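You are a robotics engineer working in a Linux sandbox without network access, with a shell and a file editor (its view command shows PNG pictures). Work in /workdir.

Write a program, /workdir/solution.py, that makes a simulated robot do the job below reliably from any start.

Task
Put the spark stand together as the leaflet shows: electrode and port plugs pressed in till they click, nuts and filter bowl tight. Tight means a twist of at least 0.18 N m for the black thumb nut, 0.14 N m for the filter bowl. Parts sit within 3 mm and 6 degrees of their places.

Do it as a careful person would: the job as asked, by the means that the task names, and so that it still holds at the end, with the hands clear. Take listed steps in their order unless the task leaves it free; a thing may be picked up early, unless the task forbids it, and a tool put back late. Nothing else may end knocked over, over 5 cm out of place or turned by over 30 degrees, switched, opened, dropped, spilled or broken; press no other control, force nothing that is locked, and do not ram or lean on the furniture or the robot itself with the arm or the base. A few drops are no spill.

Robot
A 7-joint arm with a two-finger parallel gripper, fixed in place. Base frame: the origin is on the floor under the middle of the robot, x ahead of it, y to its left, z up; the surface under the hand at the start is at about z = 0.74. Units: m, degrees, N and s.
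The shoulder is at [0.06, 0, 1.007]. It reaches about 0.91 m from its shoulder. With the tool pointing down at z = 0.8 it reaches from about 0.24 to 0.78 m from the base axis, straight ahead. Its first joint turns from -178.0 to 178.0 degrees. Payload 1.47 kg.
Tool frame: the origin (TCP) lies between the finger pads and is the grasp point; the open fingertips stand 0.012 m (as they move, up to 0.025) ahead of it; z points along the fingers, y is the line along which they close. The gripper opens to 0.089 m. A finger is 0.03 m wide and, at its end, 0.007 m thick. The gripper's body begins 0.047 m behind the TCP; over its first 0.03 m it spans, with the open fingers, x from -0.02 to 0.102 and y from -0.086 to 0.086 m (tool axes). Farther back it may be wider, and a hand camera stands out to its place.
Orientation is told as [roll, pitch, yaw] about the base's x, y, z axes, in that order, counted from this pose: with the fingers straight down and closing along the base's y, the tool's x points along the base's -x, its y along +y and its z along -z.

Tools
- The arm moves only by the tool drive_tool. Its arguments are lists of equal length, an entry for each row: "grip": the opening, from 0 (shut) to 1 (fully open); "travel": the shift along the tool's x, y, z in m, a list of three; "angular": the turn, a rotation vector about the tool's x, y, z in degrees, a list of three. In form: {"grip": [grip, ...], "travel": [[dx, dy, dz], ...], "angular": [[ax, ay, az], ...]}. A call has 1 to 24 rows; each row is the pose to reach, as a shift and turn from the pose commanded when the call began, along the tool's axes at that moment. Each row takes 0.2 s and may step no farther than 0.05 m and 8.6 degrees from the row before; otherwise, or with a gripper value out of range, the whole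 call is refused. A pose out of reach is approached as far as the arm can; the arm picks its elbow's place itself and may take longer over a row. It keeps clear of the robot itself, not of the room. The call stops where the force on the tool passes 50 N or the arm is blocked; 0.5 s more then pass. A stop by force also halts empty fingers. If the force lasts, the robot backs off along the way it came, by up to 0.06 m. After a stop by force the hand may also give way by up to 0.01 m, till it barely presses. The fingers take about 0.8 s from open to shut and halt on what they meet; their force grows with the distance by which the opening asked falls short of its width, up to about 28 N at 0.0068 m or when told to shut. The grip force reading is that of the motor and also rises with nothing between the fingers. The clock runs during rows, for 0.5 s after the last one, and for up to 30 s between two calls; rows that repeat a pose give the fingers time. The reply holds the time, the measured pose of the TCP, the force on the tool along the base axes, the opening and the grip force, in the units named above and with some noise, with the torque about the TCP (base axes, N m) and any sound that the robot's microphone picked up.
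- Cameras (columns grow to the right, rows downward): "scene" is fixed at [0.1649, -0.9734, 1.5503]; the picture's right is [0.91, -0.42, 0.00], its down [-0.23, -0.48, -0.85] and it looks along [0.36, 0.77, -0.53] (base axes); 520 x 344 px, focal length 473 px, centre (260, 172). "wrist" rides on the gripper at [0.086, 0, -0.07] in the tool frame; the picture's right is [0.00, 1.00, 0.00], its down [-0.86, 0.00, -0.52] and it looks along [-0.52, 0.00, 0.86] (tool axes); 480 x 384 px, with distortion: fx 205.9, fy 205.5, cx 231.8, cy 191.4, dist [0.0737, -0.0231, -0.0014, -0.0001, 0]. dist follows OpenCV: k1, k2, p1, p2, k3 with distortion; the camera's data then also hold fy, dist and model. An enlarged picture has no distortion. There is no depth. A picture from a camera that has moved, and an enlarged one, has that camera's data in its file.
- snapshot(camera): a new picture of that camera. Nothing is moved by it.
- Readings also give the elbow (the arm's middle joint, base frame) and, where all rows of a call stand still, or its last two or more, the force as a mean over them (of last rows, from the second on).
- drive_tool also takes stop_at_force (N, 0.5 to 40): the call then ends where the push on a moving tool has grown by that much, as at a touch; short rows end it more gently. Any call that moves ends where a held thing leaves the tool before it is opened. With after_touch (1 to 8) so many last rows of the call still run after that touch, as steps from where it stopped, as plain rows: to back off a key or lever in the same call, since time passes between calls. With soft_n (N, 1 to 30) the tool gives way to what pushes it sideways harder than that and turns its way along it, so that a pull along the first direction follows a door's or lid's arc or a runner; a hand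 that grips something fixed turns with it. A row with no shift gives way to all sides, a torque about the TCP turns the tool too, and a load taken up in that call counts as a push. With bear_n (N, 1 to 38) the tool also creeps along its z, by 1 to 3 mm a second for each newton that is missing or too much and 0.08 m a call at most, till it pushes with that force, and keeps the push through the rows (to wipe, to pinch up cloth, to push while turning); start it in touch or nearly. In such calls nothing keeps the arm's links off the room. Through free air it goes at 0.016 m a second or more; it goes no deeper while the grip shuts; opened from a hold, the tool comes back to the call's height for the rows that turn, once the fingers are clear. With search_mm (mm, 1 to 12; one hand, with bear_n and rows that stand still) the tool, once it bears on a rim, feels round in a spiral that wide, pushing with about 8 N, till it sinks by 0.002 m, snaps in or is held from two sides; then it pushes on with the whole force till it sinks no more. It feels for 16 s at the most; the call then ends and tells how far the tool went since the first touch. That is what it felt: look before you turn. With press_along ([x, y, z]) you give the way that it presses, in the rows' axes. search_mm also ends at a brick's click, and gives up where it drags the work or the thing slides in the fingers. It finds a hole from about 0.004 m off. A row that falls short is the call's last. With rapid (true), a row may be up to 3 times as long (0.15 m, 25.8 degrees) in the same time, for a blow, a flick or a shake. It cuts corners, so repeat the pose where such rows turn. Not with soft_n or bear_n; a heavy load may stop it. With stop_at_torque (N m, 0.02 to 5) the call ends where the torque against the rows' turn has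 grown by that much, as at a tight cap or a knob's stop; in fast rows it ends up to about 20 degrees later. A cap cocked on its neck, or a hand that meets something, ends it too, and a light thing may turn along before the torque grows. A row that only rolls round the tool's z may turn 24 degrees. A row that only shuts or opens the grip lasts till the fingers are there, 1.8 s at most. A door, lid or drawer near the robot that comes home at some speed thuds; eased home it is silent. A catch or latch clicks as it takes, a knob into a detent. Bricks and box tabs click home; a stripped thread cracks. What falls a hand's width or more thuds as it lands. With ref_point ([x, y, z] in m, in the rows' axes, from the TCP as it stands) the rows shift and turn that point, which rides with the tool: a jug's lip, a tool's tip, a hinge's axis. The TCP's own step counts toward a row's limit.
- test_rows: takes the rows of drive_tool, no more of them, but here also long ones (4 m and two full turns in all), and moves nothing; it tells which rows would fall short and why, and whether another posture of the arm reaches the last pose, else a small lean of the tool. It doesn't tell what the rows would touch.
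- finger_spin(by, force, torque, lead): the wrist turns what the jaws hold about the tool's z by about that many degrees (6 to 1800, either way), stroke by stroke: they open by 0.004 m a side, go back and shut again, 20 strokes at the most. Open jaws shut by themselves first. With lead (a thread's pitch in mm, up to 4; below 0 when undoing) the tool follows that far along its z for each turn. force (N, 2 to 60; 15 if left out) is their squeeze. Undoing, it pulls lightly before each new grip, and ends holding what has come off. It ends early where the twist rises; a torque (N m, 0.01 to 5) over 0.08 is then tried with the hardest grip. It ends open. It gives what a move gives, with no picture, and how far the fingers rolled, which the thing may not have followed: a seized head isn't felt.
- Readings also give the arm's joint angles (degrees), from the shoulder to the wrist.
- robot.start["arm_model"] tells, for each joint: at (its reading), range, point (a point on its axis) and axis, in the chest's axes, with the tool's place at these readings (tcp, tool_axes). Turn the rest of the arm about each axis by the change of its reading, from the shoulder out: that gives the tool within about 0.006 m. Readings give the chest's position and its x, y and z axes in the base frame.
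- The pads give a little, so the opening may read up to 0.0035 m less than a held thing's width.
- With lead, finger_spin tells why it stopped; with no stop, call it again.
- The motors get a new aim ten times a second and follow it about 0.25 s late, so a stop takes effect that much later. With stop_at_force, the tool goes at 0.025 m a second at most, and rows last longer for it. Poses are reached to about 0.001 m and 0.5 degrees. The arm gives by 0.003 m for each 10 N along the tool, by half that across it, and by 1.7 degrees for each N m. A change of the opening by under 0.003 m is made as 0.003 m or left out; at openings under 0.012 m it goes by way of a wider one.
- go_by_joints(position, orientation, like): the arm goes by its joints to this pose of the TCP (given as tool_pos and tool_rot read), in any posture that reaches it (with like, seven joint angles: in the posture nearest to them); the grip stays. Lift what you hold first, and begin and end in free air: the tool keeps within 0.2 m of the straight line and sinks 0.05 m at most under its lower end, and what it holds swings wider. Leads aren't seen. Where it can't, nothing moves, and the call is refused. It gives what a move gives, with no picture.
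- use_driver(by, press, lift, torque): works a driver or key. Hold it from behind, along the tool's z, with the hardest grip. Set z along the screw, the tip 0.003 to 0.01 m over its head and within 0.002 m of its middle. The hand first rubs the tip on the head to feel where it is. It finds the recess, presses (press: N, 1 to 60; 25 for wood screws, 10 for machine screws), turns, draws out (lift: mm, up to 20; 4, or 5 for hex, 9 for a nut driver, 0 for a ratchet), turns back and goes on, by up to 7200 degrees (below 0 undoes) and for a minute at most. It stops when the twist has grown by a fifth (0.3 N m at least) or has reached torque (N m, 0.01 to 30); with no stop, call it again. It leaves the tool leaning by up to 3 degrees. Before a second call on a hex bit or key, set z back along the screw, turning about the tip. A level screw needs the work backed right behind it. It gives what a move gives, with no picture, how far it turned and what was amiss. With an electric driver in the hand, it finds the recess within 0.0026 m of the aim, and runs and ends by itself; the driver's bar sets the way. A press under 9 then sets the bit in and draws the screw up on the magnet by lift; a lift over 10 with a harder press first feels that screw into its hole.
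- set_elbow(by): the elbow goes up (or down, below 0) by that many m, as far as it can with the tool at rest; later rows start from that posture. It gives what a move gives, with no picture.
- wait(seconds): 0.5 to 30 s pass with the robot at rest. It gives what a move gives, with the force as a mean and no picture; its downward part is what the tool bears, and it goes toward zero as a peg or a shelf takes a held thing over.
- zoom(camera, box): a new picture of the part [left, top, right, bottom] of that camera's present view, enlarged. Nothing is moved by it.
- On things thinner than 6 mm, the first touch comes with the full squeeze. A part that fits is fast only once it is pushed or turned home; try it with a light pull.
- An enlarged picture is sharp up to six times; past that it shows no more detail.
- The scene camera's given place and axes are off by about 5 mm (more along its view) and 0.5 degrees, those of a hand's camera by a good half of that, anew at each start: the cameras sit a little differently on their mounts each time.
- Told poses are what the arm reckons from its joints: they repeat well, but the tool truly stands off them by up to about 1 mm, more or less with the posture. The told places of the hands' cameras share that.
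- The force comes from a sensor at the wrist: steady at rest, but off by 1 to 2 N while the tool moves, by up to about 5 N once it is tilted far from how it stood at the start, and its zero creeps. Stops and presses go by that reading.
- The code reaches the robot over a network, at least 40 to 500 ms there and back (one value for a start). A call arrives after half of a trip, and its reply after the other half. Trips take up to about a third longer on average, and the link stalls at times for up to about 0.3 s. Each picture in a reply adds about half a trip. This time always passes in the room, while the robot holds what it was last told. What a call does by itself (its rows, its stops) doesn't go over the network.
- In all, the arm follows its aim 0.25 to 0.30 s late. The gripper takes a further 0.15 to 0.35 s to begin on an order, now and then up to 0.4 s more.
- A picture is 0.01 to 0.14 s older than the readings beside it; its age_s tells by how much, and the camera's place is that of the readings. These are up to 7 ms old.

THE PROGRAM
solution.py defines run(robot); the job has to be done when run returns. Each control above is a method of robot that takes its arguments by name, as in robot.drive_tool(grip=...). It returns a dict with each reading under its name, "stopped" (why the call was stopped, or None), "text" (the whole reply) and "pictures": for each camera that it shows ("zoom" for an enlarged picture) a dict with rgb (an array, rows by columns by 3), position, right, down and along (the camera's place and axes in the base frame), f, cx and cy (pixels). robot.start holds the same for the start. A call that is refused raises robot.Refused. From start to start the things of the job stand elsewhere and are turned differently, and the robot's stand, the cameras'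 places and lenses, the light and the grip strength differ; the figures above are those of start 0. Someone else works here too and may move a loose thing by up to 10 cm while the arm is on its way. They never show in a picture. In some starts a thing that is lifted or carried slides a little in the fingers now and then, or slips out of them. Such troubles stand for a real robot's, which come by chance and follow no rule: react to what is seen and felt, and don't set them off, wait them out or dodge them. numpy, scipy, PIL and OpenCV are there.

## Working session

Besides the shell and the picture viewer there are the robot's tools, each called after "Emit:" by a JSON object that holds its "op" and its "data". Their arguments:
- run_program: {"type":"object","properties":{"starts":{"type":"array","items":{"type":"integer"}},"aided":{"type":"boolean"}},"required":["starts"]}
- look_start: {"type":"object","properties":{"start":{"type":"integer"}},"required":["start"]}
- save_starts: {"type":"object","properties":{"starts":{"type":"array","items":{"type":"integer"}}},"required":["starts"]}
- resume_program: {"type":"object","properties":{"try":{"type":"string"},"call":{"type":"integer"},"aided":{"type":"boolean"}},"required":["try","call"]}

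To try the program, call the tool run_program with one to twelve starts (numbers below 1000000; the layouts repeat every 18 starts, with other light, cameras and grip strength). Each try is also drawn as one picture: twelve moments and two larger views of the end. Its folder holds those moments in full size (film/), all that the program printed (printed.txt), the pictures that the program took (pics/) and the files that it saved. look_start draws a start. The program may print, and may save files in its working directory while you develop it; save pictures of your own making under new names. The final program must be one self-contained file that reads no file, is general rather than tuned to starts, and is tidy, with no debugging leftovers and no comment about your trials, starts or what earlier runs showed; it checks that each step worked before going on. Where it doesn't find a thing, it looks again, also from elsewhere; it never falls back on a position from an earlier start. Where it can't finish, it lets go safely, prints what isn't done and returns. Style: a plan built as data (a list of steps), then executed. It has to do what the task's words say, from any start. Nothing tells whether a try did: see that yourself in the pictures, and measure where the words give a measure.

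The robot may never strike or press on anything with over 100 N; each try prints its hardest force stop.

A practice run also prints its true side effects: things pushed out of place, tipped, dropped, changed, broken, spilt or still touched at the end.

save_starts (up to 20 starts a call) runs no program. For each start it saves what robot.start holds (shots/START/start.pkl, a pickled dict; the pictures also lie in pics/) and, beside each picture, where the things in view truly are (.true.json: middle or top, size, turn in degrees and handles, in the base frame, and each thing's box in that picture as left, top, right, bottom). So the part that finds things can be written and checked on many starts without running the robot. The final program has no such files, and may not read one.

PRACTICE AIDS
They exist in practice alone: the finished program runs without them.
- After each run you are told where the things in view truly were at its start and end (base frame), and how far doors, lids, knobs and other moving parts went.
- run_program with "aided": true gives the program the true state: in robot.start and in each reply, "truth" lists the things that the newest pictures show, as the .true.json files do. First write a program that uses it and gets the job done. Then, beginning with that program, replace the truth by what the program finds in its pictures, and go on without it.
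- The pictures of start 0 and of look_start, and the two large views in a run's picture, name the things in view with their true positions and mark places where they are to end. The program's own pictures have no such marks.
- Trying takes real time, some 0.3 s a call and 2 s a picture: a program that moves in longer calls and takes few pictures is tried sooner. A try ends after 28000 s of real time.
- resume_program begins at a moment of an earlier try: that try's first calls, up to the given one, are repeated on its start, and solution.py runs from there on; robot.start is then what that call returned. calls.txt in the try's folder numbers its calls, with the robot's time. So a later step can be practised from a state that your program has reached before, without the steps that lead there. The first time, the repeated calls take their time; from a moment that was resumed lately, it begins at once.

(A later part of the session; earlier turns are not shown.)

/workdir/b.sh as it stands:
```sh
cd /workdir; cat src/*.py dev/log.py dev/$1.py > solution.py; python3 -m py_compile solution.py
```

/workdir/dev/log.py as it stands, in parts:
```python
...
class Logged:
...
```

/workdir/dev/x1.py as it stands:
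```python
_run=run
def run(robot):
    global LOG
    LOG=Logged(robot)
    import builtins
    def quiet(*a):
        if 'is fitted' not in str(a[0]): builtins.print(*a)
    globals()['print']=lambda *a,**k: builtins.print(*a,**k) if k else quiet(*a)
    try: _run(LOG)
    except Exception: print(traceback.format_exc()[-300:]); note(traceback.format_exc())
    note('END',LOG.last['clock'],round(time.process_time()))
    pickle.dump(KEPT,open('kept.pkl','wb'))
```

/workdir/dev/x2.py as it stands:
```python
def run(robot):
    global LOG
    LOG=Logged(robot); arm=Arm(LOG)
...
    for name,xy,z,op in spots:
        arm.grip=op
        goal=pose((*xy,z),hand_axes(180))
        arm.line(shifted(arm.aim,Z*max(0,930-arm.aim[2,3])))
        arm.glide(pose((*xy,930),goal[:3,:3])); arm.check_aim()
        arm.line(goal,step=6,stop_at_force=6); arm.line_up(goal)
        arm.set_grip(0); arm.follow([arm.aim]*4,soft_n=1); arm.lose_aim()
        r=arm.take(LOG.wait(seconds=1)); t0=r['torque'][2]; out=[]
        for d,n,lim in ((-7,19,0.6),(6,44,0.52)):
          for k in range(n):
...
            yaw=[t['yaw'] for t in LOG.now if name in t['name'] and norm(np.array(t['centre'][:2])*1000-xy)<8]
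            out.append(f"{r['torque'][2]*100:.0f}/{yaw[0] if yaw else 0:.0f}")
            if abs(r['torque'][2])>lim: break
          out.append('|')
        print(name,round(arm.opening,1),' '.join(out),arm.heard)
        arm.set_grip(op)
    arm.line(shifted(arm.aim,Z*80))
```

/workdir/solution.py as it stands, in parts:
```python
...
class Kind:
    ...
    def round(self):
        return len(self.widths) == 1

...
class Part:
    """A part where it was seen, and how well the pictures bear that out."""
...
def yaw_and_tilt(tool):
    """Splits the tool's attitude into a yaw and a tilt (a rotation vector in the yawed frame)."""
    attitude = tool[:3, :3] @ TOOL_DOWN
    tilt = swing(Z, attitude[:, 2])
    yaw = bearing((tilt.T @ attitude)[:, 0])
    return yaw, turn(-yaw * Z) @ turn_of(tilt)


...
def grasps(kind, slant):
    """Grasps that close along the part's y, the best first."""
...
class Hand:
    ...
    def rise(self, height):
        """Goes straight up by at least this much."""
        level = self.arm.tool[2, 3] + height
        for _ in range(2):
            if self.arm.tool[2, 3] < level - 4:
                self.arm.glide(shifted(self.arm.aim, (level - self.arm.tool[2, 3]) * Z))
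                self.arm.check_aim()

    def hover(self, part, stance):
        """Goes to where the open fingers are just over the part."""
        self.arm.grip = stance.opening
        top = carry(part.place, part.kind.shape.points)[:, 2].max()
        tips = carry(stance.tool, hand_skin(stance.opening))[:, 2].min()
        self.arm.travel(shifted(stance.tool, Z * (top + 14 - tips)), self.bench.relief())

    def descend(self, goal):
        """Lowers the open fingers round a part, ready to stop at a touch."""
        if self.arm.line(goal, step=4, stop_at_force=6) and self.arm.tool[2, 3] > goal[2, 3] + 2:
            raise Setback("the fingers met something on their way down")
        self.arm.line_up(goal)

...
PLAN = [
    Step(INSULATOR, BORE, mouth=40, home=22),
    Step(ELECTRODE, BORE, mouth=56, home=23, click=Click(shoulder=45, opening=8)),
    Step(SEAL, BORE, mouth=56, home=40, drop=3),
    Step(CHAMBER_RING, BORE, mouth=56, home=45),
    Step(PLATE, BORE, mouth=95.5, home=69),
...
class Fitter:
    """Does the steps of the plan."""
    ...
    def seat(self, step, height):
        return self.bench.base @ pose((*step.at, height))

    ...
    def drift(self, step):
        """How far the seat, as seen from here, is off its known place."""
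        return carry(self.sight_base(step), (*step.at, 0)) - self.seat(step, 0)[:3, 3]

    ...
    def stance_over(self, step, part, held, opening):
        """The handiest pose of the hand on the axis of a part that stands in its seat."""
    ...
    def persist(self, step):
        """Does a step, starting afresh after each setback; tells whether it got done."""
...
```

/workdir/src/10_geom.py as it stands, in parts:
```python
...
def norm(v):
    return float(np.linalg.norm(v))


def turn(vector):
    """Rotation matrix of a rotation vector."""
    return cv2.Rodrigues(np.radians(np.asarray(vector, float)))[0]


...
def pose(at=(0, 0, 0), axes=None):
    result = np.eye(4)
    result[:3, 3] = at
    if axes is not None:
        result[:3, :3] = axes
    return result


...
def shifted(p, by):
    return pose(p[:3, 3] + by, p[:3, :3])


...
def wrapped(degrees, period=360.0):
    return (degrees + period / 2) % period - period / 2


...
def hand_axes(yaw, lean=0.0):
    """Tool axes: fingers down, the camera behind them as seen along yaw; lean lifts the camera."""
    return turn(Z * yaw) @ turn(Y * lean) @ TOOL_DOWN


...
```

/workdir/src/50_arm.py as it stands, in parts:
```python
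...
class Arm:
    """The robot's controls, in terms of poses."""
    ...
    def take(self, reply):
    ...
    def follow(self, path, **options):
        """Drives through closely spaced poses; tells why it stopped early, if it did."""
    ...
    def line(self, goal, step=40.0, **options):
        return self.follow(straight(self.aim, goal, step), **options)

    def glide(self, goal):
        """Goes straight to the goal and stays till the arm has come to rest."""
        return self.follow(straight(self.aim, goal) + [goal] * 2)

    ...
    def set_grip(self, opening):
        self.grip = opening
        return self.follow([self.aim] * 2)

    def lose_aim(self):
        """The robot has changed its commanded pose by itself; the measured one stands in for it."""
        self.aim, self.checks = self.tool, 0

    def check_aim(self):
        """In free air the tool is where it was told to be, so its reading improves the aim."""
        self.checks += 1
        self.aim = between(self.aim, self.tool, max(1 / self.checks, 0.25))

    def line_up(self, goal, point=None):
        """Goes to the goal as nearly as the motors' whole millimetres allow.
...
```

```bash
cd /workdir && sed -n '8,70p' runs/019_start36/log.txt | awk 'NR%6==1' | sed -E 's/ q\[[^]]*\]//; s/\{[^}]*\}//' | cut -c1-130; python3 - <<'E'
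s=open('/workdir/dev/x2.py').read()
s=s.replace("((-4,18,0.6),(3,36,0.45))","((-7,19,0.6),(6,44,0.52))")
s=s.replace("('bowl',(666,-79),816,58)","('nut',(658,21),848-1.5,40)").replace("180+(0 if name=='bowl' else 90)","180")
s=s.replace("spots=[('nut',(661,101),848-2.5,40),('nut',(658,21),848-1.5,40)]","spots=[('nut',(658,21),848-1.5,40),('nut',(661,101),848-2.5,40)]")
s=s.replace("[arm.aim@pose(axes=turn(Z*d))]*3)","[arm.aim@pose((0,0,d/360),turn(Z*d))]*3)")
open('/workdir/dev/x2.py','w').write(s)
E
grep -n spots= dev/x2.py; sh b.sh x2
```

```text
8 1144.6 drive  -> [660.5, 101.5, 844.9] [0.1, -0.1, -86.3] F[0.56, 1.22, 1.16] T[-0.2, 0.19, -0.08] o27.3 g27.6 
14 1152.9 drive  -> [660.7, 101.5, 845.0] [0.0, 0.0, -62.5] F[-0.48, 1.33, 1.25] T[-0.17, -0.11, -0.13] o27.3 g28.1 
20 1160.6 drive  -> [660.7, 101.4, 845.1] [0.0, -0.1, -38.2] F[-0.65, 1.39, 1.21] T[-0.24, -0.02, -0.16] o27.3 g28.3 
26 1168.2 drive  -> [660.5, 101.4, 845.2] [0.0, -0.2, -21.0] F[-0.4, 1.09, 1.16] T[-0.28, -0.03, 0.01] o26.8 g28.5 
32 1175.7 drive  -> [660.5, 101.6, 845.3] [0.0, -0.1, -39.0] F[-0.36, 1.27, 0.76] T[-0.17, 0.0, 0.14] o26.0 g27.5 
38 1183.2 drive  -> [660.6, 101.6, 845.3] [0.0, -0.1, -56.5] F[-0.05, 0.88, 1.03] T[-0.14, -0.02, 0.19] o26.0 g27.3 
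44 1190.7 drive  -> [660.7, 101.7, 845.4] [0.1, -0.2, -74.6] F[0.25, 0.7, 0.96] T[-0.15, -0.2, 0.2] o26.0 g27.5 
50 1198.3 drive  -> [660.8, 101.7, 845.4] [0.2, 0.0, -92.6] F[0.09, 0.65, 1.12] T[-0.18, 0.1, 0.31] o26.0 g27.6 
56 1205.9 drive  -> [661.0, 101.7, 845.3] [0.1, -0.1, -110.6] F[-0.2, 1.34, 1.57] T[-0.19, -0.06, 0.29] o26.0 g28.5 
62 1214.4 drive  -> [660.5, 101.5, 845.0] [0.2, 0.2, -126.0] F[-0.31, 1.33, 0.49] T[-0.28, 0.01, 0.01] o40.5 g0.2 
68 1228.6 drive  -> [665.9, -79.0, 815.4] [0.2, -0.1, -180.0] F[0.1, 1.74, 1.41] T[-0.28, 0.03, 0.01] o42.0 g27.1 
4:    spots=[('nut',(658,21),848-1.5,40),('nut',(661,101),848-2.5,40)]
```

Emit:
{"op": "resume_program", "data": {"try": "017_start36", "call": 401, "aided": true}}

```text
start 36: the program ran to its end; ended at 1321 s after 143 calls; force stops 0; side effects: none; picture: runs/020_start36/film.png
truly, at the start (base frame, m): spark stand base middle [0.647, 0.01, 0.788], turned -92.0 degrees; ceramic insulator middle [0.54, 0.353, 0.767], turned -96.0 degrees; sealing ring middle [0.632, 0.233, 0.762], turned -91.0 degrees; copper chamber ring middle [0.634, 0.328, 0.762], turned -91.0 degrees; sample table plate middle [0.71, 0.277, 0.764], turned -91.0 degrees; window slide middle [0.64, -0.3, 0.771], turned -90.0 degrees; filter cartridge middle [0.62, -0.167, 0.768], turned -56.0 degrees; brass electrode middle [0.562, 0.23, 0.779], turned -91.0 degrees; black thumb nut middle [0.672, -0.222, 0.757], turned 37.0 degrees; black thumb nut middle [0.712, -0.158, 0.757], turned -8.0 degrees; filter bowl middle [0.566, -0.21, 0.771], turned 2.0 degrees; blue port plug middle [0.544, -0.156, 0.759], turned 72.0 degrees; red port plug middle [0.752, -0.341, 0.759], turned 21.0 degrees;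 electrode rest middle [0.562, 0.23, 0.759], turned -91.0 degrees; spark chamber board middle [0.638, 0.278, 0.75], turned -91.0 degrees
truly, at the end (base frame, m): spark stand base middle [0.647, 0.01, 0.788], turned -92.0 degrees; ceramic insulator middle [0.659, 0.061, 0.779], turned -70.0 degrees; sealing ring middle [0.659, 0.06, 0.782], turned -49.0 degrees; sample table plate middle [0.658, 0.061, 0.813], turned -92.0 degrees; window slide middle [0.666, -0.021, 0.779], turned -92.0 degrees; brass electrode middle [0.659, 0.061, 0.787], turned -63.0 degrees; black thumb nut middle [0.658, 0.021, 0.824], turned 51.0 degrees; black thumb nut middle [0.661, 0.101, 0.824], turned -109.0 degrees; filter bowl middle [0.666, -0.079, 0.791], turned -51.0 degrees; blue port plug middle [0.604, -0.021, 0.772], turned 170.0 degrees; red port plug middle [0.602, -0.081, 0.772], turned 166.0 degrees; electrode rest middle [0.562, 0.23, 0.759], turned -91.0 degrees; spark chamber board middle [0.638, 0.278, 0.75], turned -91.0 degrees; spark stand leaflet middle [0.901, 0.002, 0.873], turned -88.0 degrees; argon line board middle [0.64, -0.25, 0.75], turned -90.0 degrees; plug stand middle [0.565, -0.262, 0.756], turned -90.0 degrees
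nut 27.9 -1/58 -2/64 1/71 -2/78 -1/85 -4/92 -4/99 -4/106 -5/113 -4/120 -3/128 -3/134 -4/142 -5/148 -5/156 -4/162 -3/169 -3/177 -3/-176 | 5/178 5/172 5/166 6/160 5/155 5/151 1/150 -2/150 8/145 6/139 6/133 7/127 9/121 8/115 9/109 9/104 8/98 8/92 10/86 10/80 8/74 10/68 9/62 11/56 16/50 48/50 36/50 27/50 22/50 13/50 1/50 -4/51 52/50 37/50 28/50 27/50 15/50 11/50 1/50 18/50 45/50 30/50 27/50 14/50 | 
nut 26.0 -4/-69 -10/-62 -13/-55 -13/-48 -17/-41 -15/-34 -11/-27 -10/-20 -10/-13 -10/-6 -8/1 -11/8 -10/15 -8/22 -8/30 -12/37 -9/44 -10/51 -8/58 | -2/58 11/52 0/46 4/40 -1/35 10/29 11/23 8/17 7/11 7/5 10/-1 9/-7 13/-13 15/-18 15/-24 15/-30 16/-36 19/-42 17/-48 23/-54 23/-59 27/-65 26/-71 28/-77 33/-82 28/-89 33/-94 37/-100 36/-105 35/-106 27/-106 26/-106 16/-106 4/-106 3/-106 0/-106 32/-107 25/-108 21/-108 24/-109 15/-109 7/-109 -3/-109 19/-109 |
```

```bash
cd /workdir && cat > dev/x2.py <<'E'
def run(robot):
    global LOG
    LOG=Logged(robot); arm=Arm(LOG)
    N1,N2=(660.7,101.3),(657.7,21.1)
    def yaw(xy):
        y=[t['yaw'] for t in LOG.now if 'nut' in t['name'] and norm(np.array(t['centre'][:2])*1000-xy)<8]
        return f"{y[0]:.0f}" if y else '?'
    def go(xy,z,a=180):
        arm.grip=40; goal=pose((*xy,z),hand_axes(a))
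        arm.line(shifted(arm.aim,Z*max(0,900-arm.aim[2,3])))
        for s in (0.5,1): arm.glide(pose((*xy,900),hand_axes(180 if s<1 else a)))
        arm.check_aim()
        arm.line(goal,step=6,stop_at_force=6); arm.line_up(goal)
    def spin(xy,by):
        y=yaw(xy); r=arm.take(LOG.finger_spin(by=by,force=25,torque=0.3,lead=1 if by>0 else -1)); arm.lose_aim(); arm.set_grip(40)
        print('spin',by,y,'->',yaw(xy),r['fingers rolled'],(r['stopped'] or '')[:30])
    def curve(xy,plan):
        arm.set_grip(0); arm.follow([arm.aim]*4,soft_n=1); arm.lose_aim(); out=[]
        for d,n,lim in plan:
          for k in range(n):
            arm.follow([arm.aim@pose((0,0,d/360),turn(Z*d))]*3); r=LOG.last
            out.append(f"{r['torque'][2]*100:.0f}/{yaw(xy)}")
            if abs(r['torque'][2])>lim or (len(out)>2 and len({o.split('/')[1] for o in out[-3:]})==1): break
        print(' '.join(out),arm.heard); arm.set_grip(40)
    go(N2,846.5); spin(N2,-720)
    go(N1,845.5); curve(N1,((-8,8,0.6),(8,22,0.45))); spin(N1,-720)
    go(N2,848.5); spin(N2,600); go(N2,847,260); curve(N2,((8,28,0.45),))
    go(N1,847.5); spin(N1,560); go(N1,846,280); curve(N1,((8,30,0.45),))
    arm.line(shifted(arm.aim,Z*80))
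E
sh b.sh x2; ls dev/*.png pics/* 2>/dev/null | grep -i -E 'leaf' | head
```

```text
pics/leaf.png
pics/leaf0.png
```

Emit:
{"op": "resume_program", "data": {"try": "017_start36", "call": 401, "aided": true}}

```text
start 36: the program ran to its end; ended at 1408 s after 107 calls; force stops 0; side effects: none; picture: runs/021_start36/film.png
truly, at the start (base frame, m): spark stand base middle [0.647, 0.01, 0.788], turned -92.0 degrees; ceramic insulator middle [0.54, 0.353, 0.767], turned -96.0 degrees; sealing ring middle [0.632, 0.233, 0.762], turned -91.0 degrees; copper chamber ring middle [0.634, 0.328, 0.762], turned -91.0 degrees; sample table plate middle [0.71, 0.277, 0.764], turned -91.0 degrees; window slide middle [0.64, -0.3, 0.771], turned -90.0 degrees; filter cartridge middle [0.62, -0.167, 0.768], turned -56.0 degrees; brass electrode middle [0.562, 0.23, 0.779], turned -91.0 degrees; black thumb nut middle [0.672, -0.222, 0.757], turned 37.0 degrees; black thumb nut middle [0.712, -0.158, 0.757], turned -8.0 degrees; filter bowl middle [0.566, -0.21, 0.771], turned 2.0 degrees; blue port plug middle [0.544, -0.156, 0.759], turned 72.0 degrees; red port plug middle [0.752, -0.341, 0.759], turned 21.0 degrees; electrode rest middle [0.562, 0.23, 0.759], turned -91.0 degrees; spark chamber board middle [0.638, 0.278, 0.75], turned -91.0 degrees
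truly, at the end (base frame, m): spark stand base middle [0.647, 0.01, 0.788], turned -92.0 degrees; sealing ring middle [0.659, 0.06, 0.782], turned -49.0 degrees; sample table plate middle [0.659, 0.061, 0.813], turned -92.0 degrees; window slide middle [0.666, -0.021, 0.779], turned -92.0 degrees; brass electrode middle [0.659, 0.061, 0.788], turned -64.0 degrees; black thumb nut middle [0.658, 0.021, 0.824], turned 14.0 degrees; black thumb nut middle [0.661, 0.101, 0.824], turned -118.0 degrees; filter bowl middle [0.666, -0.079, 0.791], turned -51.0 degrees; blue port plug middle [0.604, -0.021, 0.772], turned 170.0 degrees; red port plug middle [0.602, -0.081, 0.772], turned 166.0 degrees; electrode rest middle [0.562, 0.23, 0.759], turned -91.0 degrees; spark chamber board middle [0.638, 0.278, 0.75], turned -91.0 degrees; spark stand leaflet middle [0.901, 0.002, 0.873], turned -88.0 degrees; argon line board middle [0.64, -0.25, 0.75], turned -90.0 degrees; plug stand middle [0.565, -0.262, 0.756], turned -90.0 degrees
spin -720 50 -> 51 -720.0 
-4/-68 -3/-60 -3/-52 -2/-44 -3/-36 -2/-28 -2/-20 -2/-11 2/-13 5/-21 6/-29 5/-37 6/-45 6/-53 10/-61 9/-68 10/-76 10/-84 11/-91 14/-98 16/-106 20/-113 20/-117 21/-119 14/-120 15/-120 1/-120 
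spin -720 -120 -> -118 -1.0 the twist at the wrist rose to
spin 600 51 -> 171 600.0 
7/163 9/155 9/147 10/139 8/131 9/123 12/115 14/107 9/106 0/106 12/104 12/96 14/88 16/80 15/73 20/65 17/57 24/49 20/41 25/34 27/26 27/18 40/14 33/14 27/14 
spin 560 -118 -> -118 1.0 the twist at the wrist rose to
-6/-118 28/-118 45/-118
```

```bash
cd /workdir && python3 - <<'E'
s=open('/workdir/dev/x2.py').read()
a=s.index("    go(N2,846.5); spin")
s=s[:a]+'''    r=LOG.snapshot(camera='wrist')
    print([t for t in LOG.now if 'nut' in t['name']][:1], [k for k in r if k not in ('text',)], type(r['truth']))
    print(yaw(N1))
    go(N1,845.5,200); curve(N1,((1,6,0.3),)); curve(N1,((-1,10,0.5),(-5,10,0.5),(5,26,0.45)))
    curve(N1,((-1,12,0.5),))
    arm.line(shifted(arm.aim,Z*80))
'''
s=s.replace("or (len(out)>2 and len({o.split('/')[1] for o in out[-3:]})==1)","or (abs(d)>2 and len(out)>2 and len({o.split('/')[1] for o in out[-3:]})==1)")
open('/workdir/dev/x2.py','w').write(s)
E
sh b.sh x2; sed -n 176,179p runs/017_start36/calls.txt
```

```text
176 411.3 s finger_spin
177 473.0 s finger_spin
178 509.6 s finger_spin
179 510.9 s drive_tool
```

Emit:
{"op": "resume_program", "data": {"try": "017_start36", "call": 179, "aided": true}}

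```text
start 36: the program ran to its end; ended at 592 s after 61 calls; force stops 0; side effects: none; picture: runs/022_start36/film.png
truly, at the start (base frame, m): spark stand base middle [0.647, 0.01, 0.788], turned -92.0 degrees; ceramic insulator middle [0.54, 0.353, 0.767], turned -96.0 degrees; sealing ring middle [0.632, 0.233, 0.762], turned -91.0 degrees; copper chamber ring middle [0.634, 0.328, 0.762], turned -91.0 degrees; sample table plate middle [0.71, 0.277, 0.764], turned -91.0 degrees; window slide middle [0.64, -0.3, 0.771], turned -90.0 degrees; filter cartridge middle [0.62, -0.167, 0.768], turned -56.0 degrees; brass electrode middle [0.562, 0.23, 0.779], turned -91.0 degrees; black thumb nut middle [0.672, -0.222, 0.757], turned 37.0 degrees; black thumb nut middle [0.712, -0.158, 0.757], turned -8.0 degrees; filter bowl middle [0.566, -0.21, 0.771], turned 2.0 degrees; blue port plug middle [0.544, -0.156, 0.759], turned 72.0 degrees; red port plug middle [0.752, -0.341, 0.759], turned 21.0 degrees; electrode rest middle [0.562, 0.23, 0.759], turned -91.0 degrees; spark chamber board middle [0.638, 0.278, 0.75], turned -91.0 degrees
truly, at the end (base frame, m): spark stand base middle [0.647, 0.01, 0.788], turned -92.0 degrees; ceramic insulator middle [0.659, 0.061, 0.779], turned -69.0 degrees; sealing ring middle [0.659, 0.061, 0.782], turned -50.0 degrees; copper chamber ring middle [0.659, 0.06, 0.797], turned -63.0 degrees; sample table plate middle [0.659, 0.061, 0.813], turned -92.0 degrees; window slide middle [0.64, -0.3, 0.771], turned -90.0 degrees; filter cartridge middle [0.62, -0.167, 0.768], turned -56.0 degrees; brass electrode middle [0.659, 0.061, 0.788], turned -64.0 degrees; black thumb nut middle [0.672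, -0.222, 0.757], turned 37.0 degrees; black thumb nut middle [0.661, 0.101, 0.824], turned -112.0 degrees; filter bowl middle [0.566, -0.21, 0.771], turned 2.0 degrees; blue port plug middle [0.544, -0.156, 0.759], turned 72.0 degrees; red port plug middle [0.752, -0.341, 0.759], turned 21.0 degrees; electrode rest middle [0.562, 0.23, 0.759], turned -91.0 degrees; spark chamber board middle [0.638, 0.278, 0.75], turned -91.0 degrees; spark stand leaflet middle [0.901, 0.002, 0.873], turned -88.0 degrees
[{'name': 'black thumb nut', 'centre': [0.672, -0.222, 0.757], 'size': [0.028, 0.028, 0.015], 'yaw': 37.0, 'tilt': 0, 'foot_top_z': [0.75, 0.765]}] ['stopped', 'taken', 'truth', 'pictures'] <class 'list'>
-76
9/-77 9/-78 10/-79 11/-80 10/-81 10/-82 
-3/-82 -3/-81 -2/-80 -3/-80 -2/-79 -2/-79 -1/-78 -4/-77 -2/-77 -1/-76 -1/-76 8/-76 10/-81 10/-86 11/-91 14/-96 14/-101 15/-106 19/-111 18/-115 19/-117 21/-119 20/-121 19/-122 17/-123 19/-123 12/-123 
-6/-123 -5/-122 -10/-121 -5/-120 -5/-119 -4/-118 -5/-117 -4/-116 -3/-115 -4/-114 -4/-113 -4/-112
```

View /workdir/pics/leaf.png

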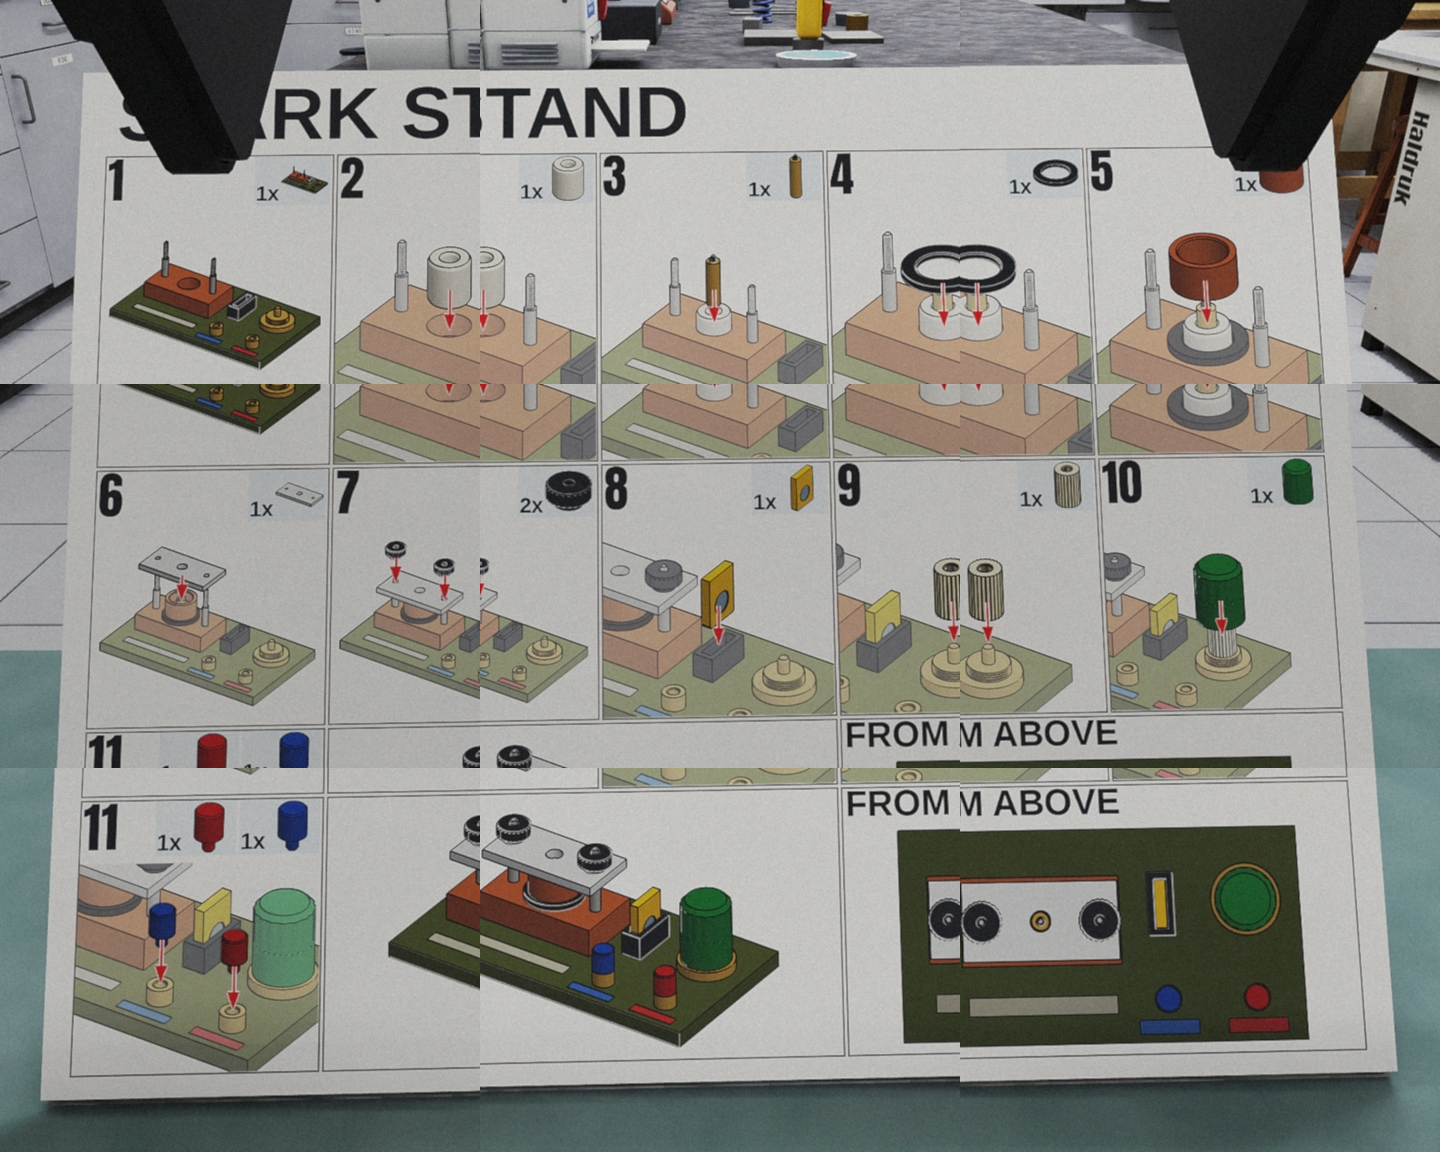

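```bash
cd /workdir && python3 - <<'E'
s=open('/workdir/dev/x2.py').read()
a=s.index("    r=LOG.snapshot(camera='wrist')")
s=s[:a]+'''    LOG.snapshot(camera='wrist')
    def flat(xy): return 180+(float(yaw(xy))-22.5-180)%45+45
    go(N1,845.5,flat(N1)); curve(N1,((5,36,0.55),))
    go(N1,845.5,flat(N1)); curve(N1,((2,20,0.55),))
    go(N1,845.5,flat(N1)); curve(N1,((-1,8,0.55),(-5,14,0.55)))
    for t in (0.26,0.26,0.35,0.35,0.45):
        y=yaw(N1); r=arm.take(LOG.finger_spin(by=360,force=28,torque=t,lead=1)); arm.lose_aim(); arm.set_grip(40)
        print('spin',t,y,'->',yaw(N1),r['fingers rolled'],r['strokes'],(r['stopped'] or '')[:20],arm.heard)
    arm.line(shifted(arm.aim,Z*80))
'''
open('/workdir/dev/x2.py','w').write(s)
E
sh b.sh x2
```

```text
(no output)
```

Emit:
{"op": "resume_program", "data": {"try": "017_start36", "call": 179, "aided": true}}

```text
start 36: the program ran to its end; ended at 695 s after 91 calls; force stops 0; side effects: none; picture: runs/023_start36/film.png
truly, at the start (base frame, m): spark stand base middle [0.647, 0.01, 0.788], turned -92.0 degrees; ceramic insulator middle [0.54, 0.353, 0.767], turned -96.0 degrees; sealing ring middle [0.632, 0.233, 0.762], turned -91.0 degrees; copper chamber ring middle [0.634, 0.328, 0.762], turned -91.0 degrees; sample table plate middle [0.71, 0.277, 0.764], turned -91.0 degrees; window slide middle [0.64, -0.3, 0.771], turned -90.0 degrees; filter cartridge middle [0.62, -0.167, 0.768], turned -56.0 degrees; brass electrode middle [0.562, 0.23, 0.779], turned -91.0 degrees; black thumb nut middle [0.672, -0.222, 0.757], turned 37.0 degrees; black thumb nut middle [0.712, -0.158, 0.757], turned -8.0 degrees; filter bowl middle [0.566, -0.21, 0.771], turned 2.0 degrees; blue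 port plug middle [0.544, -0.156, 0.759], turned 72.0 degrees; red port plug middle [0.752, -0.341, 0.759], turned 21.0 degrees; electrode rest middle [0.562, 0.23, 0.759], turned -91.0 degrees; spark chamber board middle [0.638, 0.278, 0.75], turned -91.0 degrees
truly, at the end (base frame, m): spark stand base middle [0.647, 0.01, 0.788], turned -92.0 degrees; sealing ring middle [0.659, 0.06, 0.782], turned -50.0 degrees; copper chamber ring middle [0.659, 0.06, 0.797], turned -63.0 degrees; sample table plate middle [0.659, 0.061, 0.813], turned -92.0 degrees; window slide middle [0.64, -0.3, 0.771], turned -90.0 degrees; filter cartridge middle [0.62, -0.167, 0.768], turned -56.0 degrees; brass electrode middle [0.659, 0.061, 0.788], turned -64.0 degrees; black thumb nut middle [0.672, -0.222, 0.757], turned 37.0 degrees; black thumb nut middle [0.661, 0.101, 0.824], turned -125.0 degrees; filter bowl middle [0.566, -0.21, 0.771], turned 2.0 degrees; blue port plug middle [0.544, -0.156, 0.759], turned 72.0 degrees; red port plug middle [0.752, -0.341, 0.759], turned 21.0 degrees; electrode rest middle [0.562, 0.23, 0.759], turned -91.0 degrees; spark chamber board middle [0.638, 0.278, 0.75], turned -91.0 degrees; spark stand leaflet middle [0.901, 0.002, 0.873], turned -88.0 degrees; argon line board middle [0.64, -0.25, 0.75], turned -90.0 degrees
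11/-81 10/-86 10/-91 13/-95 19/-100 15/-104 17/-109 21/-114 21/-116 19/-118 17/-119 19/-121 19/-122 17/-122 15/-123 7/-123 2/-123 
20/-124 20/-125 30/-126 31/-128 30/-129 31/-130 26/-131 26/-132 25/-133 24/-133 20/-134 16/-134 23/-134 14/-135 9/-135 12/-135 8/-135 7/-135 0/-135 -2/-135 
-3/-135 -12/-134 -10/-133 -16/-132 -10/-131 -12/-130 -21/-130 -11/-129 -15/-127 -9/-125 -8/-123 -6/-121 -5/-119 -7/-118 -5/-116 -5/-115 -4/-115 2/-115 
spin 0.26 -115 -> -116 0.0 2 the twist at the wri 
spin 0.26 -116 -> -118 1.0 2 the twist at the wri 
spin 0.35 -118 -> -121 1.0 2 the twist at the wri 
spin 0.35 -121 -> -123 1.0 2 the twist at the wri 
spin 0.45 -123 -> -125 1.0 2 the twist at the wri
```

```bash
cd /workdir && cat > dev/x3.py <<'E'
PLAN[:]=[PLAN[5]]
def screw_home(self, step, part):
    arm, screw, grasp = self.arm, step.screw, grasps(step.kind, 0)[0]
    xy=part.place[:2,3]
    def tr():
        return [t for t in LOG.now if 'nut' in t['name'] and norm(np.array(t['centre'][:2])*1000-xy)<8]
    def yaw():
        y=tr(); return f"{y[0]['yaw']:.0f}" if y else '?'
    def curve(plan):
        arm.set_grip(0); arm.follow([arm.aim]*4,soft_n=1); arm.lose_aim(); out=[]
        for d,n,lim in plan:
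          for k in range(n):
            arm.follow([arm.aim@pose((0,0,d/360),turn(Z*d))]*3); r=LOG.last
            out.append(f"{r['torque'][2]*100:.0f}/{yaw()}")
            if abs(r['torque'][2])>lim or (abs(d)>2 and k>2 and len({o.split('/')[1] for o in out[-3:]})==1): break
        print(' '.join(out),arm.heard); arm.set_grip(40)
    def spin(by,t,f=15):
        y=yaw(); r=arm.take(LOG.finger_spin(by=by,force=f,torque=t,lead=1 if by>0 else -1)); arm.lose_aim(); arm.set_grip(40)
        print('spin',by,t,y,'->',yaw(),r['fingers rolled'],r['strokes'],(r['stopped'] or '')[:20],tr()[0]['foot_top_z'],arm.heard)
        return r['stopped']
    def flat():
        now=yaw_and_tilt(arm.aim)[0]; want=now+(arm.joints[6]+40)
        want+=wrapped(float(yaw())-22.5-want,45)
        arm.glide(pose(arm.aim[:3,3],hand_axes(now+(want-now)/2))); arm.glide(pose(arm.aim[:3,3],hand_axes(want)))
    stance = self.stance_over(step, part, grasp.held, round(grasp.width + 12))
    self.hand.hover(part, stance)
    goal = shifted(stance.tool, self.drift(step) + Z * (part.place[2, 3] - self.seat(step, step.rest)[2, 3]))
    self.hand.descend(goal)
    print(tr())
    for _ in range(4):
        if spin(1800,0.26): break
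    flat(); curve(((-2,8,0.6),(-6,10,0.6),(4,40,0.5)))
    spin(360,0.35,28); spin(360,0.45,28)
Fitter.screw_home=screw_home
E
cat src/*.py dev/log.py dev/x1.py dev/x3.py > solution.py; python3 -m py_compile solution.py; cat dev/x1.py | head -3; grep -n 'def wrapped' -A3 src/10_geom.py
```

```text
_run=run
def run(robot):
    global LOG
61:def wrapped(degrees, period=360.0):
62-    return (degrees + period / 2) % period - period / 2
63-
64-
```

Emit:
{"op": "run_program", "data": {"starts": [36], "aided": true}}

```text
start 36: the program ran to its end; ended at 350 s after 111 calls; force stops 0; side effects: none; picture: runs/024_start36/film.png
truly, at the start (base frame, m): spark stand base middle [0.647, 0.01, 0.788], turned -92.0 degrees; ceramic insulator middle [0.54, 0.353, 0.767], turned -96.0 degrees; sealing ring middle [0.632, 0.233, 0.762], turned -91.0 degrees; copper chamber ring middle [0.634, 0.328, 0.762], turned -91.0 degrees; sample table plate middle [0.71, 0.277, 0.764], turned -91.0 degrees; window slide middle [0.64, -0.3, 0.771], turned -90.0 degrees; filter cartridge middle [0.62, -0.167, 0.768], turned -56.0 degrees; brass electrode middle [0.562, 0.23, 0.779], turned -91.0 degrees; black thumb nut middle [0.672, -0.222, 0.757], turned 37.0 degrees; black thumb nut middle [0.712, -0.158, 0.757], turned -8.0 degrees; filter bowl middle [0.566, -0.21, 0.771], turned 2.0 degrees; blue port plug middle [0.544, -0.156, 0.759], turned 72.0 degrees; red port plug middle [0.752, -0.341, 0.759], turned 21.0 degrees; electrode rest middle [0.562, 0.23, 0.759], turned -91.0 degrees; spark chamber board middle [0.638, 0.278, 0.75], turned -91.0 degrees
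truly, at the end (base frame, m): spark stand base middle [0.647, 0.01, 0.788], turned -92.0 degrees; ceramic insulator middle [0.54, 0.353, 0.767], turned -96.0 degrees; sealing ring middle [0.632, 0.233, 0.762], turned -91.0 degrees; copper chamber ring middle [0.634, 0.328, 0.762], turned -91.0 degrees; sample table plate middle [0.71, 0.277, 0.764], turned -91.0 degrees; window slide middle [0.64, -0.3, 0.771], turned -90.0 degrees; filter cartridge middle [0.62, -0.167, 0.768], turned -56.0 degrees; brass electrode middle [0.562, 0.23, 0.779], turned -91.0 degrees; black thumb nut middle [0.672, -0.222, 0.757], turned 37.0 degrees; black thumb nut middle [0.661, 0.101, 0.824], turned 50.0 degrees; filter bowl middle [0.566, -0.21, 0.771], turned 2.0 degrees; blue port plug middle [0.544, -0.156, 0.759], turned 76.0 degrees; red port plug middle [0.752, -0.341, 0.759], turned 13.0 degrees; electrode rest middle [0.562, 0.23, 0.759], turned -91.0 degrees; spark chamber board middle [0.638, 0.278, 0.75], turned -91.0 degrees; spark stand leaflet middle [0.901, 0.002, 0.873], turned -88.0 degrees
[{'name': 'black thumb nut', 'centre': [0.661, 0.101, 0.83], 'size': [0.028, 0.028, 0.015], 'yaw': 49.0, 'tilt': 0, 'foot_top_z': [0.823, 0.838]}]
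spin 1800 0.26 49 -> 48 1080.0 7  [0.82, 0.835] 
spin 1800 0.26 48 -> -136 900.0 6  [0.817, 0.832] 
spin 1800 0.26 -136 -> 50 134.0 3 the twist at the wri [0.817, 0.832] 
-22/52 -22/54 -20/56 -21/58 -16/60 -16/62 -5/64 -12/66 -8/72 -2/78 -1/84 -2/90 -1/96 -1/102 -2/108 -1/114 -1/120 -2/126 4/122 4/118 3/114 3/110 4/106 4/102 4/98 4/94 4/90 4/86 4/82 4/78 9/74 12/70 14/66 16/62 22/58 25/54 25/50 55/50 
spin 360 0.35 50 -> 50 0.0 2 the twist at the wri [0.817, 0.832] 
spin 360 0.45 50 -> 50 48.0 2 the twist at the wri [0.817, 0.832]
```

```bash
cd /workdir && python3 - <<'E'
s=open('/workdir/dev/x2.py').read()
a=s.index("    LOG.snapshot(camera='wrist')")
s=s[:a]+'''    def show():
        LOG.snapshot(camera='wrist')
        print([(t['name'][:6],t['centre'],t['yaw'],t['tilt'],t['foot_top_z']) for t in LOG.now if norm(np.array(t['centre'][:2])*1000-(660,70))<45 and t['centre'][2]>0.8])
    show()
    for by in (900,900,120,60,60,30,30,30,30,30,30,30,30):
        y=yaw(N1); r=arm.take(LOG.finger_spin(by=by,force=25,torque=0.3,lead=1)); arm.lose_aim(); arm.set_grip(40)
        print(by,y,'>',yaw(N1),r['fingers rolled'],r['strokes'],(r['stopped'] or '')[4:9],end='; ')
    show()
'''
open('/workdir/dev/x2.py','w').write(s)
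E
sh b.sh x2; sed -n 174,176p runs/017_start36/calls.txt
```

```text
174 345.3 s drive_tool
175 346.6 s drive_tool
176 411.3 s finger_spin
```

Emit:
{"op": "resume_program", "data": {"try": "017_start36", "call": 175, "aided": true}}

```text
start 36: the program ran to its end; ended at 601 s after 28 calls; force stops 0; side effects: none; picture: runs/025_start36/film.png
truly, at the start (base frame, m): spark stand base middle [0.647, 0.01, 0.788], turned -92.0 degrees; ceramic insulator middle [0.54, 0.353, 0.767], turned -96.0 degrees; sealing ring middle [0.632, 0.233, 0.762], turned -91.0 degrees; copper chamber ring middle [0.634, 0.328, 0.762], turned -91.0 degrees; sample table plate middle [0.71, 0.277, 0.764], turned -91.0 degrees; window slide middle [0.64, -0.3, 0.771], turned -90.0 degrees; filter cartridge middle [0.62, -0.167, 0.768], turned -56.0 degrees; brass electrode middle [0.562, 0.23, 0.779], turned -91.0 degrees; black thumb nut middle [0.672, -0.222, 0.757], turned 37.0 degrees; black thumb nut middle [0.712, -0.158, 0.757], turned -8.0 degrees; filter bowl middle [0.566, -0.21, 0.771], turned 2.0 degrees; blue port plug middle [0.544, -0.156, 0.759], turned 72.0 degrees; red port plug middle [0.752, -0.341, 0.759], turned 21.0 degrees; electrode rest middle [0.562, 0.23, 0.759], turned -91.0 degrees; spark chamber board middle [0.638, 0.278, 0.75], turned -91.0 degrees
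truly, at the end (base frame, m): spark stand base middle [0.647, 0.01, 0.788], turned -92.0 degrees; sealing ring middle [0.659, 0.061, 0.782], turned -50.0 degrees; copper chamber ring middle [0.659, 0.06, 0.797], turned -63.0 degrees; sample table plate middle [0.659, 0.061, 0.813], turned -91.0 degrees; window slide middle [0.64, -0.3, 0.771], turned -90.0 degrees; filter cartridge middle [0.62, -0.167, 0.768], turned -56.0 degrees; brass electrode middle [0.659, 0.061, 0.788], turned -64.0 degrees; black thumb nut middle [0.672, -0.222, 0.757], turned 37.0 degrees; black thumb nut middle [0.661, 0.101, 0.824], turned -60.0 degrees; filter bowl middle [0.566, -0.21, 0.771], turned 2.0 degrees; blue port plug middle [0.544, -0.156, 0.759], turned 72.0 degrees; red port plug middle [0.752, -0.341, 0.759], turned 21.0 degrees; electrode rest middle [0.562, 0.23, 0.759], turned -91.0 degrees; spark chamber board middle [0.638, 0.278, 0.75], turned -91.0 degrees; spark stand leaflet middle [0.901, 0.002, 0.873], turned -88.0 degrees; argon line board middle [0.64, -0.25, 0.75], turned -90.0 degrees
[('sample', [0.659, 0.061, 0.813], -92.0, 0, [0.809, 0.817]), ('black ', [0.661, 0.101, 0.83], 49.0, 0, [0.823, 0.838])]
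900 49 > -133 900.0 6 ; 900 -133 > 44 900.0 6 ; 120 44 > -76 120.0 2 ; 60 -76 > -138 60.0 1 ; 60 -138 > 166 60.0 1 ; 30 166 > 136 30.0 1 ; 30 136 > 106 30.0 1 ; 30 106 > 76 30.0 1 ; 30 76 > 46 30.0 1 ; 30 46 > 18 30.0 1 ; 30 18 > -12 30.0 1 ; 30 -12 > -42 30.0 1 ; 30 -42 > -60 30.0 1 ; [('sample', [0.659, 0.061, 0.813], -91.0, 1, [0.808, 0.818]), ('black ', [0.661, 0.101, 0.824], -60.0, 0, [0.816, 0.831])]
```

```bash
cd /workdir && cat > dev/nutlab.py <<'E'
class Lab:
    N=[(660.7,101.3),(657.7,21.1)]
    def __init__(s,arm): s.arm=arm; s.total={}; s.prev={}
    def tr(s,i): return [t for t in LOG.now if 'nut' in t['name'] and norm(np.array(t['centre'][:2])*1000-s.N[i])<8]
    def yaw(s,i):
        if not s.tr(i): LOG.snapshot(camera='wrist')
        return s.tr(i)[0]['yaw']
    def track(s,i,expect=0):
        y=s.yaw(i)
        if i not in s.total: s.total[i]=0
        else: s.total[i]+=expect+wrapped(s.prev[i]-y-expect)
        s.prev[i]=y; return round(s.total[i])
    def plate(s):
        t=[t for t in LOG.now if 'plate' in t['name']]; return (t[0]['tilt'],t[0]['foot_top_z']) if t else '?'
    def go(s,i,z=846,flat=True):
        arm=s.arm; arm.grip=40; xy=s.N[i]
        arm.line(shifted(arm.aim,Z*max(0,880-arm.aim[2,3])))
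        arm.glide(pose((*xy,880),hand_axes(180+wrapped(yaw_and_tilt(arm.aim)[0]-180)/2))); LOG.snapshot(camera='wrist')
        a=200+wrapped(s.yaw(i)-22.5-200,45)
        arm.glide(pose((*xy,880),hand_axes(a))); arm.check_aim()
        arm.line_up(pose((*xy,z),hand_axes(a)))
    def spin(s,i,by,t=0.3,f=25):
        arm=s.arm; r=arm.take(LOG.finger_spin(by=by,force=f,torque=t,lead=1 if by>0 else -1)); arm.lose_aim(); arm.set_grip(40)
        print('spin',i,by,t,'>',s.track(i,r['fingers rolled']),r['fingers rolled'],(r['stopped'] or '')[4:9],arm.heard,end='; ')
        return r['stopped']
    def curve(s,i,plan):
        arm=s.arm; arm.set_grip(0); arm.follow([arm.aim]*4,soft_n=1); arm.lose_aim(); out=[]
        for d,n,lim in plan:
          for k in range(n):
            arm.follow([arm.aim@pose((0,0,d/360),turn(Z*d))]*3); r=LOG.last
            out.append(f"{r['torque'][2]*100:.0f}/{s.track(i)-2160}")
            if abs(r['torque'][2])>lim or (abs(d)>2 and k>2 and len({o.split('/')[1] for o in out[-3:]})==1): break
        print('nut',i,' '.join(out),arm.heard,s.plate()); arm.set_grip(40)
E
cat > dev/x4.py <<'E'
def _run(robot):
    f=Fitter(robot,PLAN[6:7]); lab=Lab(f.arm)
    lab.track(0); print(lab.prev)
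    for by in (900,900,260): lab.spin(0,by)
    f.hand.rise(60)
    f.bench.fitted=[Part(s.kind,pose((*s.at,s.home))) for s in PLAN[:6]]
    def screw_home(self, step, part):
        lab.go(1,851.5); lab.track(1); print(lab.prev)
        for by in (900,900,260): lab.spin(1,by)
    Fitter.screw_home=screw_home
    f.persist(PLAN[6]); print('calls',LOG.n)
    for k in range(5):
        for i in (0,1):
            lab.go(i); lab.curve(i,((8,5 if k<2 else 4,0.45),(-2,2,0.6)))
E
cat src/*.py dev/log.py dev/x1.py dev/nutlab.py dev/x4.py > solution.py; python3 -m py_compile solution.py
```

```text
(no output)
```

Emit:
{"op": "resume_program", "data": {"try": "017_start36", "call": 175, "aided": true}}

```text
start 36: the program ran to its end; ended at 347 s after 0 calls; force stops 0; side effects: none; picture: runs/026_start36/film.png
truly, at the start (base frame, m): spark stand base middle [0.647, 0.01, 0.788], turned -92.0 degrees; ceramic insulator middle [0.54, 0.353, 0.767], turned -96.0 degrees; sealing ring middle [0.632, 0.233, 0.762], turned -91.0 degrees; copper chamber ring middle [0.634, 0.328, 0.762], turned -91.0 degrees; sample table plate middle [0.71, 0.277, 0.764], turned -91.0 degrees; window slide middle [0.64, -0.3, 0.771], turned -90.0 degrees; filter cartridge middle [0.62, -0.167, 0.768], turned -56.0 degrees; brass electrode middle [0.562, 0.23, 0.779], turned -91.0 degrees; black thumb nut middle [0.672, -0.222, 0.757], turned 37.0 degrees; black thumb nut middle [0.712, -0.158, 0.757], turned -8.0 degrees; filter bowl middle [0.566, -0.21, 0.771], turned 2.0 degrees; blue port plug middle [0.544, -0.156, 0.759], turned 72.0 degrees; red port plug middle [0.752, -0.341, 0.759], turned 21.0 degrees; electrode rest middle [0.562, 0.23,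 0.759], turned -91.0 degrees; spark chamber board middle [0.638, 0.278, 0.75], turned -91.0 degrees
truly, at the end (base frame, m): spark stand base middle [0.647, 0.01, 0.788], turned -92.0 degrees; sealing ring middle [0.659, 0.061, 0.782], turned -50.0 degrees; copper chamber ring middle [0.659, 0.06, 0.797], turned -63.0 degrees; sample table plate middle [0.659, 0.061, 0.813], turned -92.0 degrees; window slide middle [0.64, -0.3, 0.771], turned -90.0 degrees; filter cartridge middle [0.62, -0.167, 0.768], turned -56.0 degrees; brass electrode middle [0.659, 0.061, 0.788], turned -64.0 degrees; black thumb nut middle [0.672, -0.222, 0.757], turned 37.0 degrees; black thumb nut middle [0.661, 0.101, 0.83], turned 49.0 degrees; filter bowl middle [0.566, -0.21, 0.771], turned 2.0 degrees; blue port plug middle [0.544, -0.156, 0.759], turned 72.0 degrees; red port plug middle [0.752, -0.341, 0.759], turned 21.0 degrees; electrode rest middle [0.562, 0.23, 0.759], turned -91.0 degrees; spark chamber board middle [0.638, 0.278, 0.75], turned -91.0 degrees; spark stand leaflet middle [0.901, 0.002, 0.873], turned -88.0 degrees; argon line board middle [0.64, -0.25, 0.75], turned -90.0 degrees
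,PLAN[6:7]); lab=Lab(f.arm)
  File "solution.py", line 1736, in __init__
    self.eye = Eye(self.arm)
               ~~~^^^^^^^^^^
  File "solution.py", line 1177, in __init__
    self.lens = arm.robot.start["pictures"]["wrist"]
                ~~~~~~~~~~~~~~~~~~~~~~~~~~~^^^^^^^^^
KeyError: 'wrist'
```

```bash
cd /workdir && sed -i 's/^    f=Fitter(robot,PLAN\[6:7\]); lab/    robot.start=dict(robot.start,pictures=robot.snapshot(camera="wrist")["pictures"])\n    f=Fitter(robot,PLAN[6:7]); lab/' dev/x4.py && cat src/*.py dev/log.py dev/x1.py dev/nutlab.py dev/x4.py > solution.py; python3 -m py_compile solution.py
```

```text
(no output)
```

Emit:
{"op": "resume_program", "data": {"try": "017_start36", "call": 175, "aided": true}}

```text
start 36: the program ran to its end; ended at 501 s after 10 calls; force stops 0; side effects: none; picture: runs/027_start36/film.png
truly, at the start (base frame, m): spark stand base middle [0.647, 0.01, 0.788], turned -92.0 degrees; ceramic insulator middle [0.54, 0.353, 0.767], turned -96.0 degrees; sealing ring middle [0.632, 0.233, 0.762], turned -91.0 degrees; copper chamber ring middle [0.634, 0.328, 0.762], turned -91.0 degrees; sample table plate middle [0.71, 0.277, 0.764], turned -91.0 degrees; window slide middle [0.64, -0.3, 0.771], turned -90.0 degrees; filter cartridge middle [0.62, -0.167, 0.768], turned -56.0 degrees; brass electrode middle [0.562, 0.23, 0.779], turned -91.0 degrees; black thumb nut middle [0.672, -0.222, 0.757], turned 37.0 degrees; black thumb nut middle [0.712, -0.158, 0.757], turned -8.0 degrees; filter bowl middle [0.566, -0.21, 0.771], turned 2.0 degrees; blue port plug middle [0.544, -0.156, 0.759], turned 72.0 degrees; red port plug middle [0.752, -0.341, 0.759], turned 21.0 degrees; electrode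 rest middle [0.562, 0.23, 0.759], turned -91.0 degrees; spark chamber board middle [0.638, 0.278, 0.75], turned -91.0 degrees
truly, at the end (base frame, m): spark stand base middle [0.647, 0.01, 0.788], turned -92.0 degrees; sealing ring middle [0.659, 0.061, 0.782], turned -50.0 degrees; copper chamber ring middle [0.659, 0.06, 0.797], turned -63.0 degrees; sample table plate middle [0.659, 0.061, 0.813], turned -92.0 degrees; window slide middle [0.64, -0.3, 0.771], turned -90.0 degrees; filter cartridge middle [0.62, -0.167, 0.768], turned -56.0 degrees; brass electrode middle [0.659, 0.061, 0.788], turned -64.0 degrees; black thumb nut middle [0.672, -0.222, 0.757], turned 37.0 degrees; black thumb nut middle [0.661, 0.101, 0.824], turned 135.0 degrees; filter bowl middle [0.566, -0.21, 0.771], turned 2.0 degrees; blue port plug middle [0.544, -0.156, 0.759], turned 72.0 degrees; red port plug middle [0.752, -0.341, 0.759], turned 21.0 degrees; electrode rest middle [0.562, 0.23, 0.759], turned -91.0 degrees
{0: 49.0}
spin 0 900 0.3 > 902 900.0  ; spin 0 900 0.3 > 1807 900.0  ; spin 0 260 0.3 > 2074 260.0  ; n.py", line 1245, in assembly
    return [(part.kind.shape, self.base @ part.place) for part in self.fitted]
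                              ~~~~~~~~~~^~~~~~~~~~~~
ValueError: matmul: Input operand 0 does not have enough dimensions (has 0, gufunc core with signature (n?,k),(k,m?)->(n?,m?) requires 1)
```

```bash
cd /workdir && sed -i 's/^    f.bench.fitted=/    f.bench.base=pose((646.5,9.5,740),turn(Z*-92.0))\n    f.bench.fitted=/' dev/x4.py && cat src/*.py dev/log.py dev/x1.py dev/nutlab.py dev/x4.py > solution.py; python3 -m py_compile solution.py
```

```text
(no output)
```

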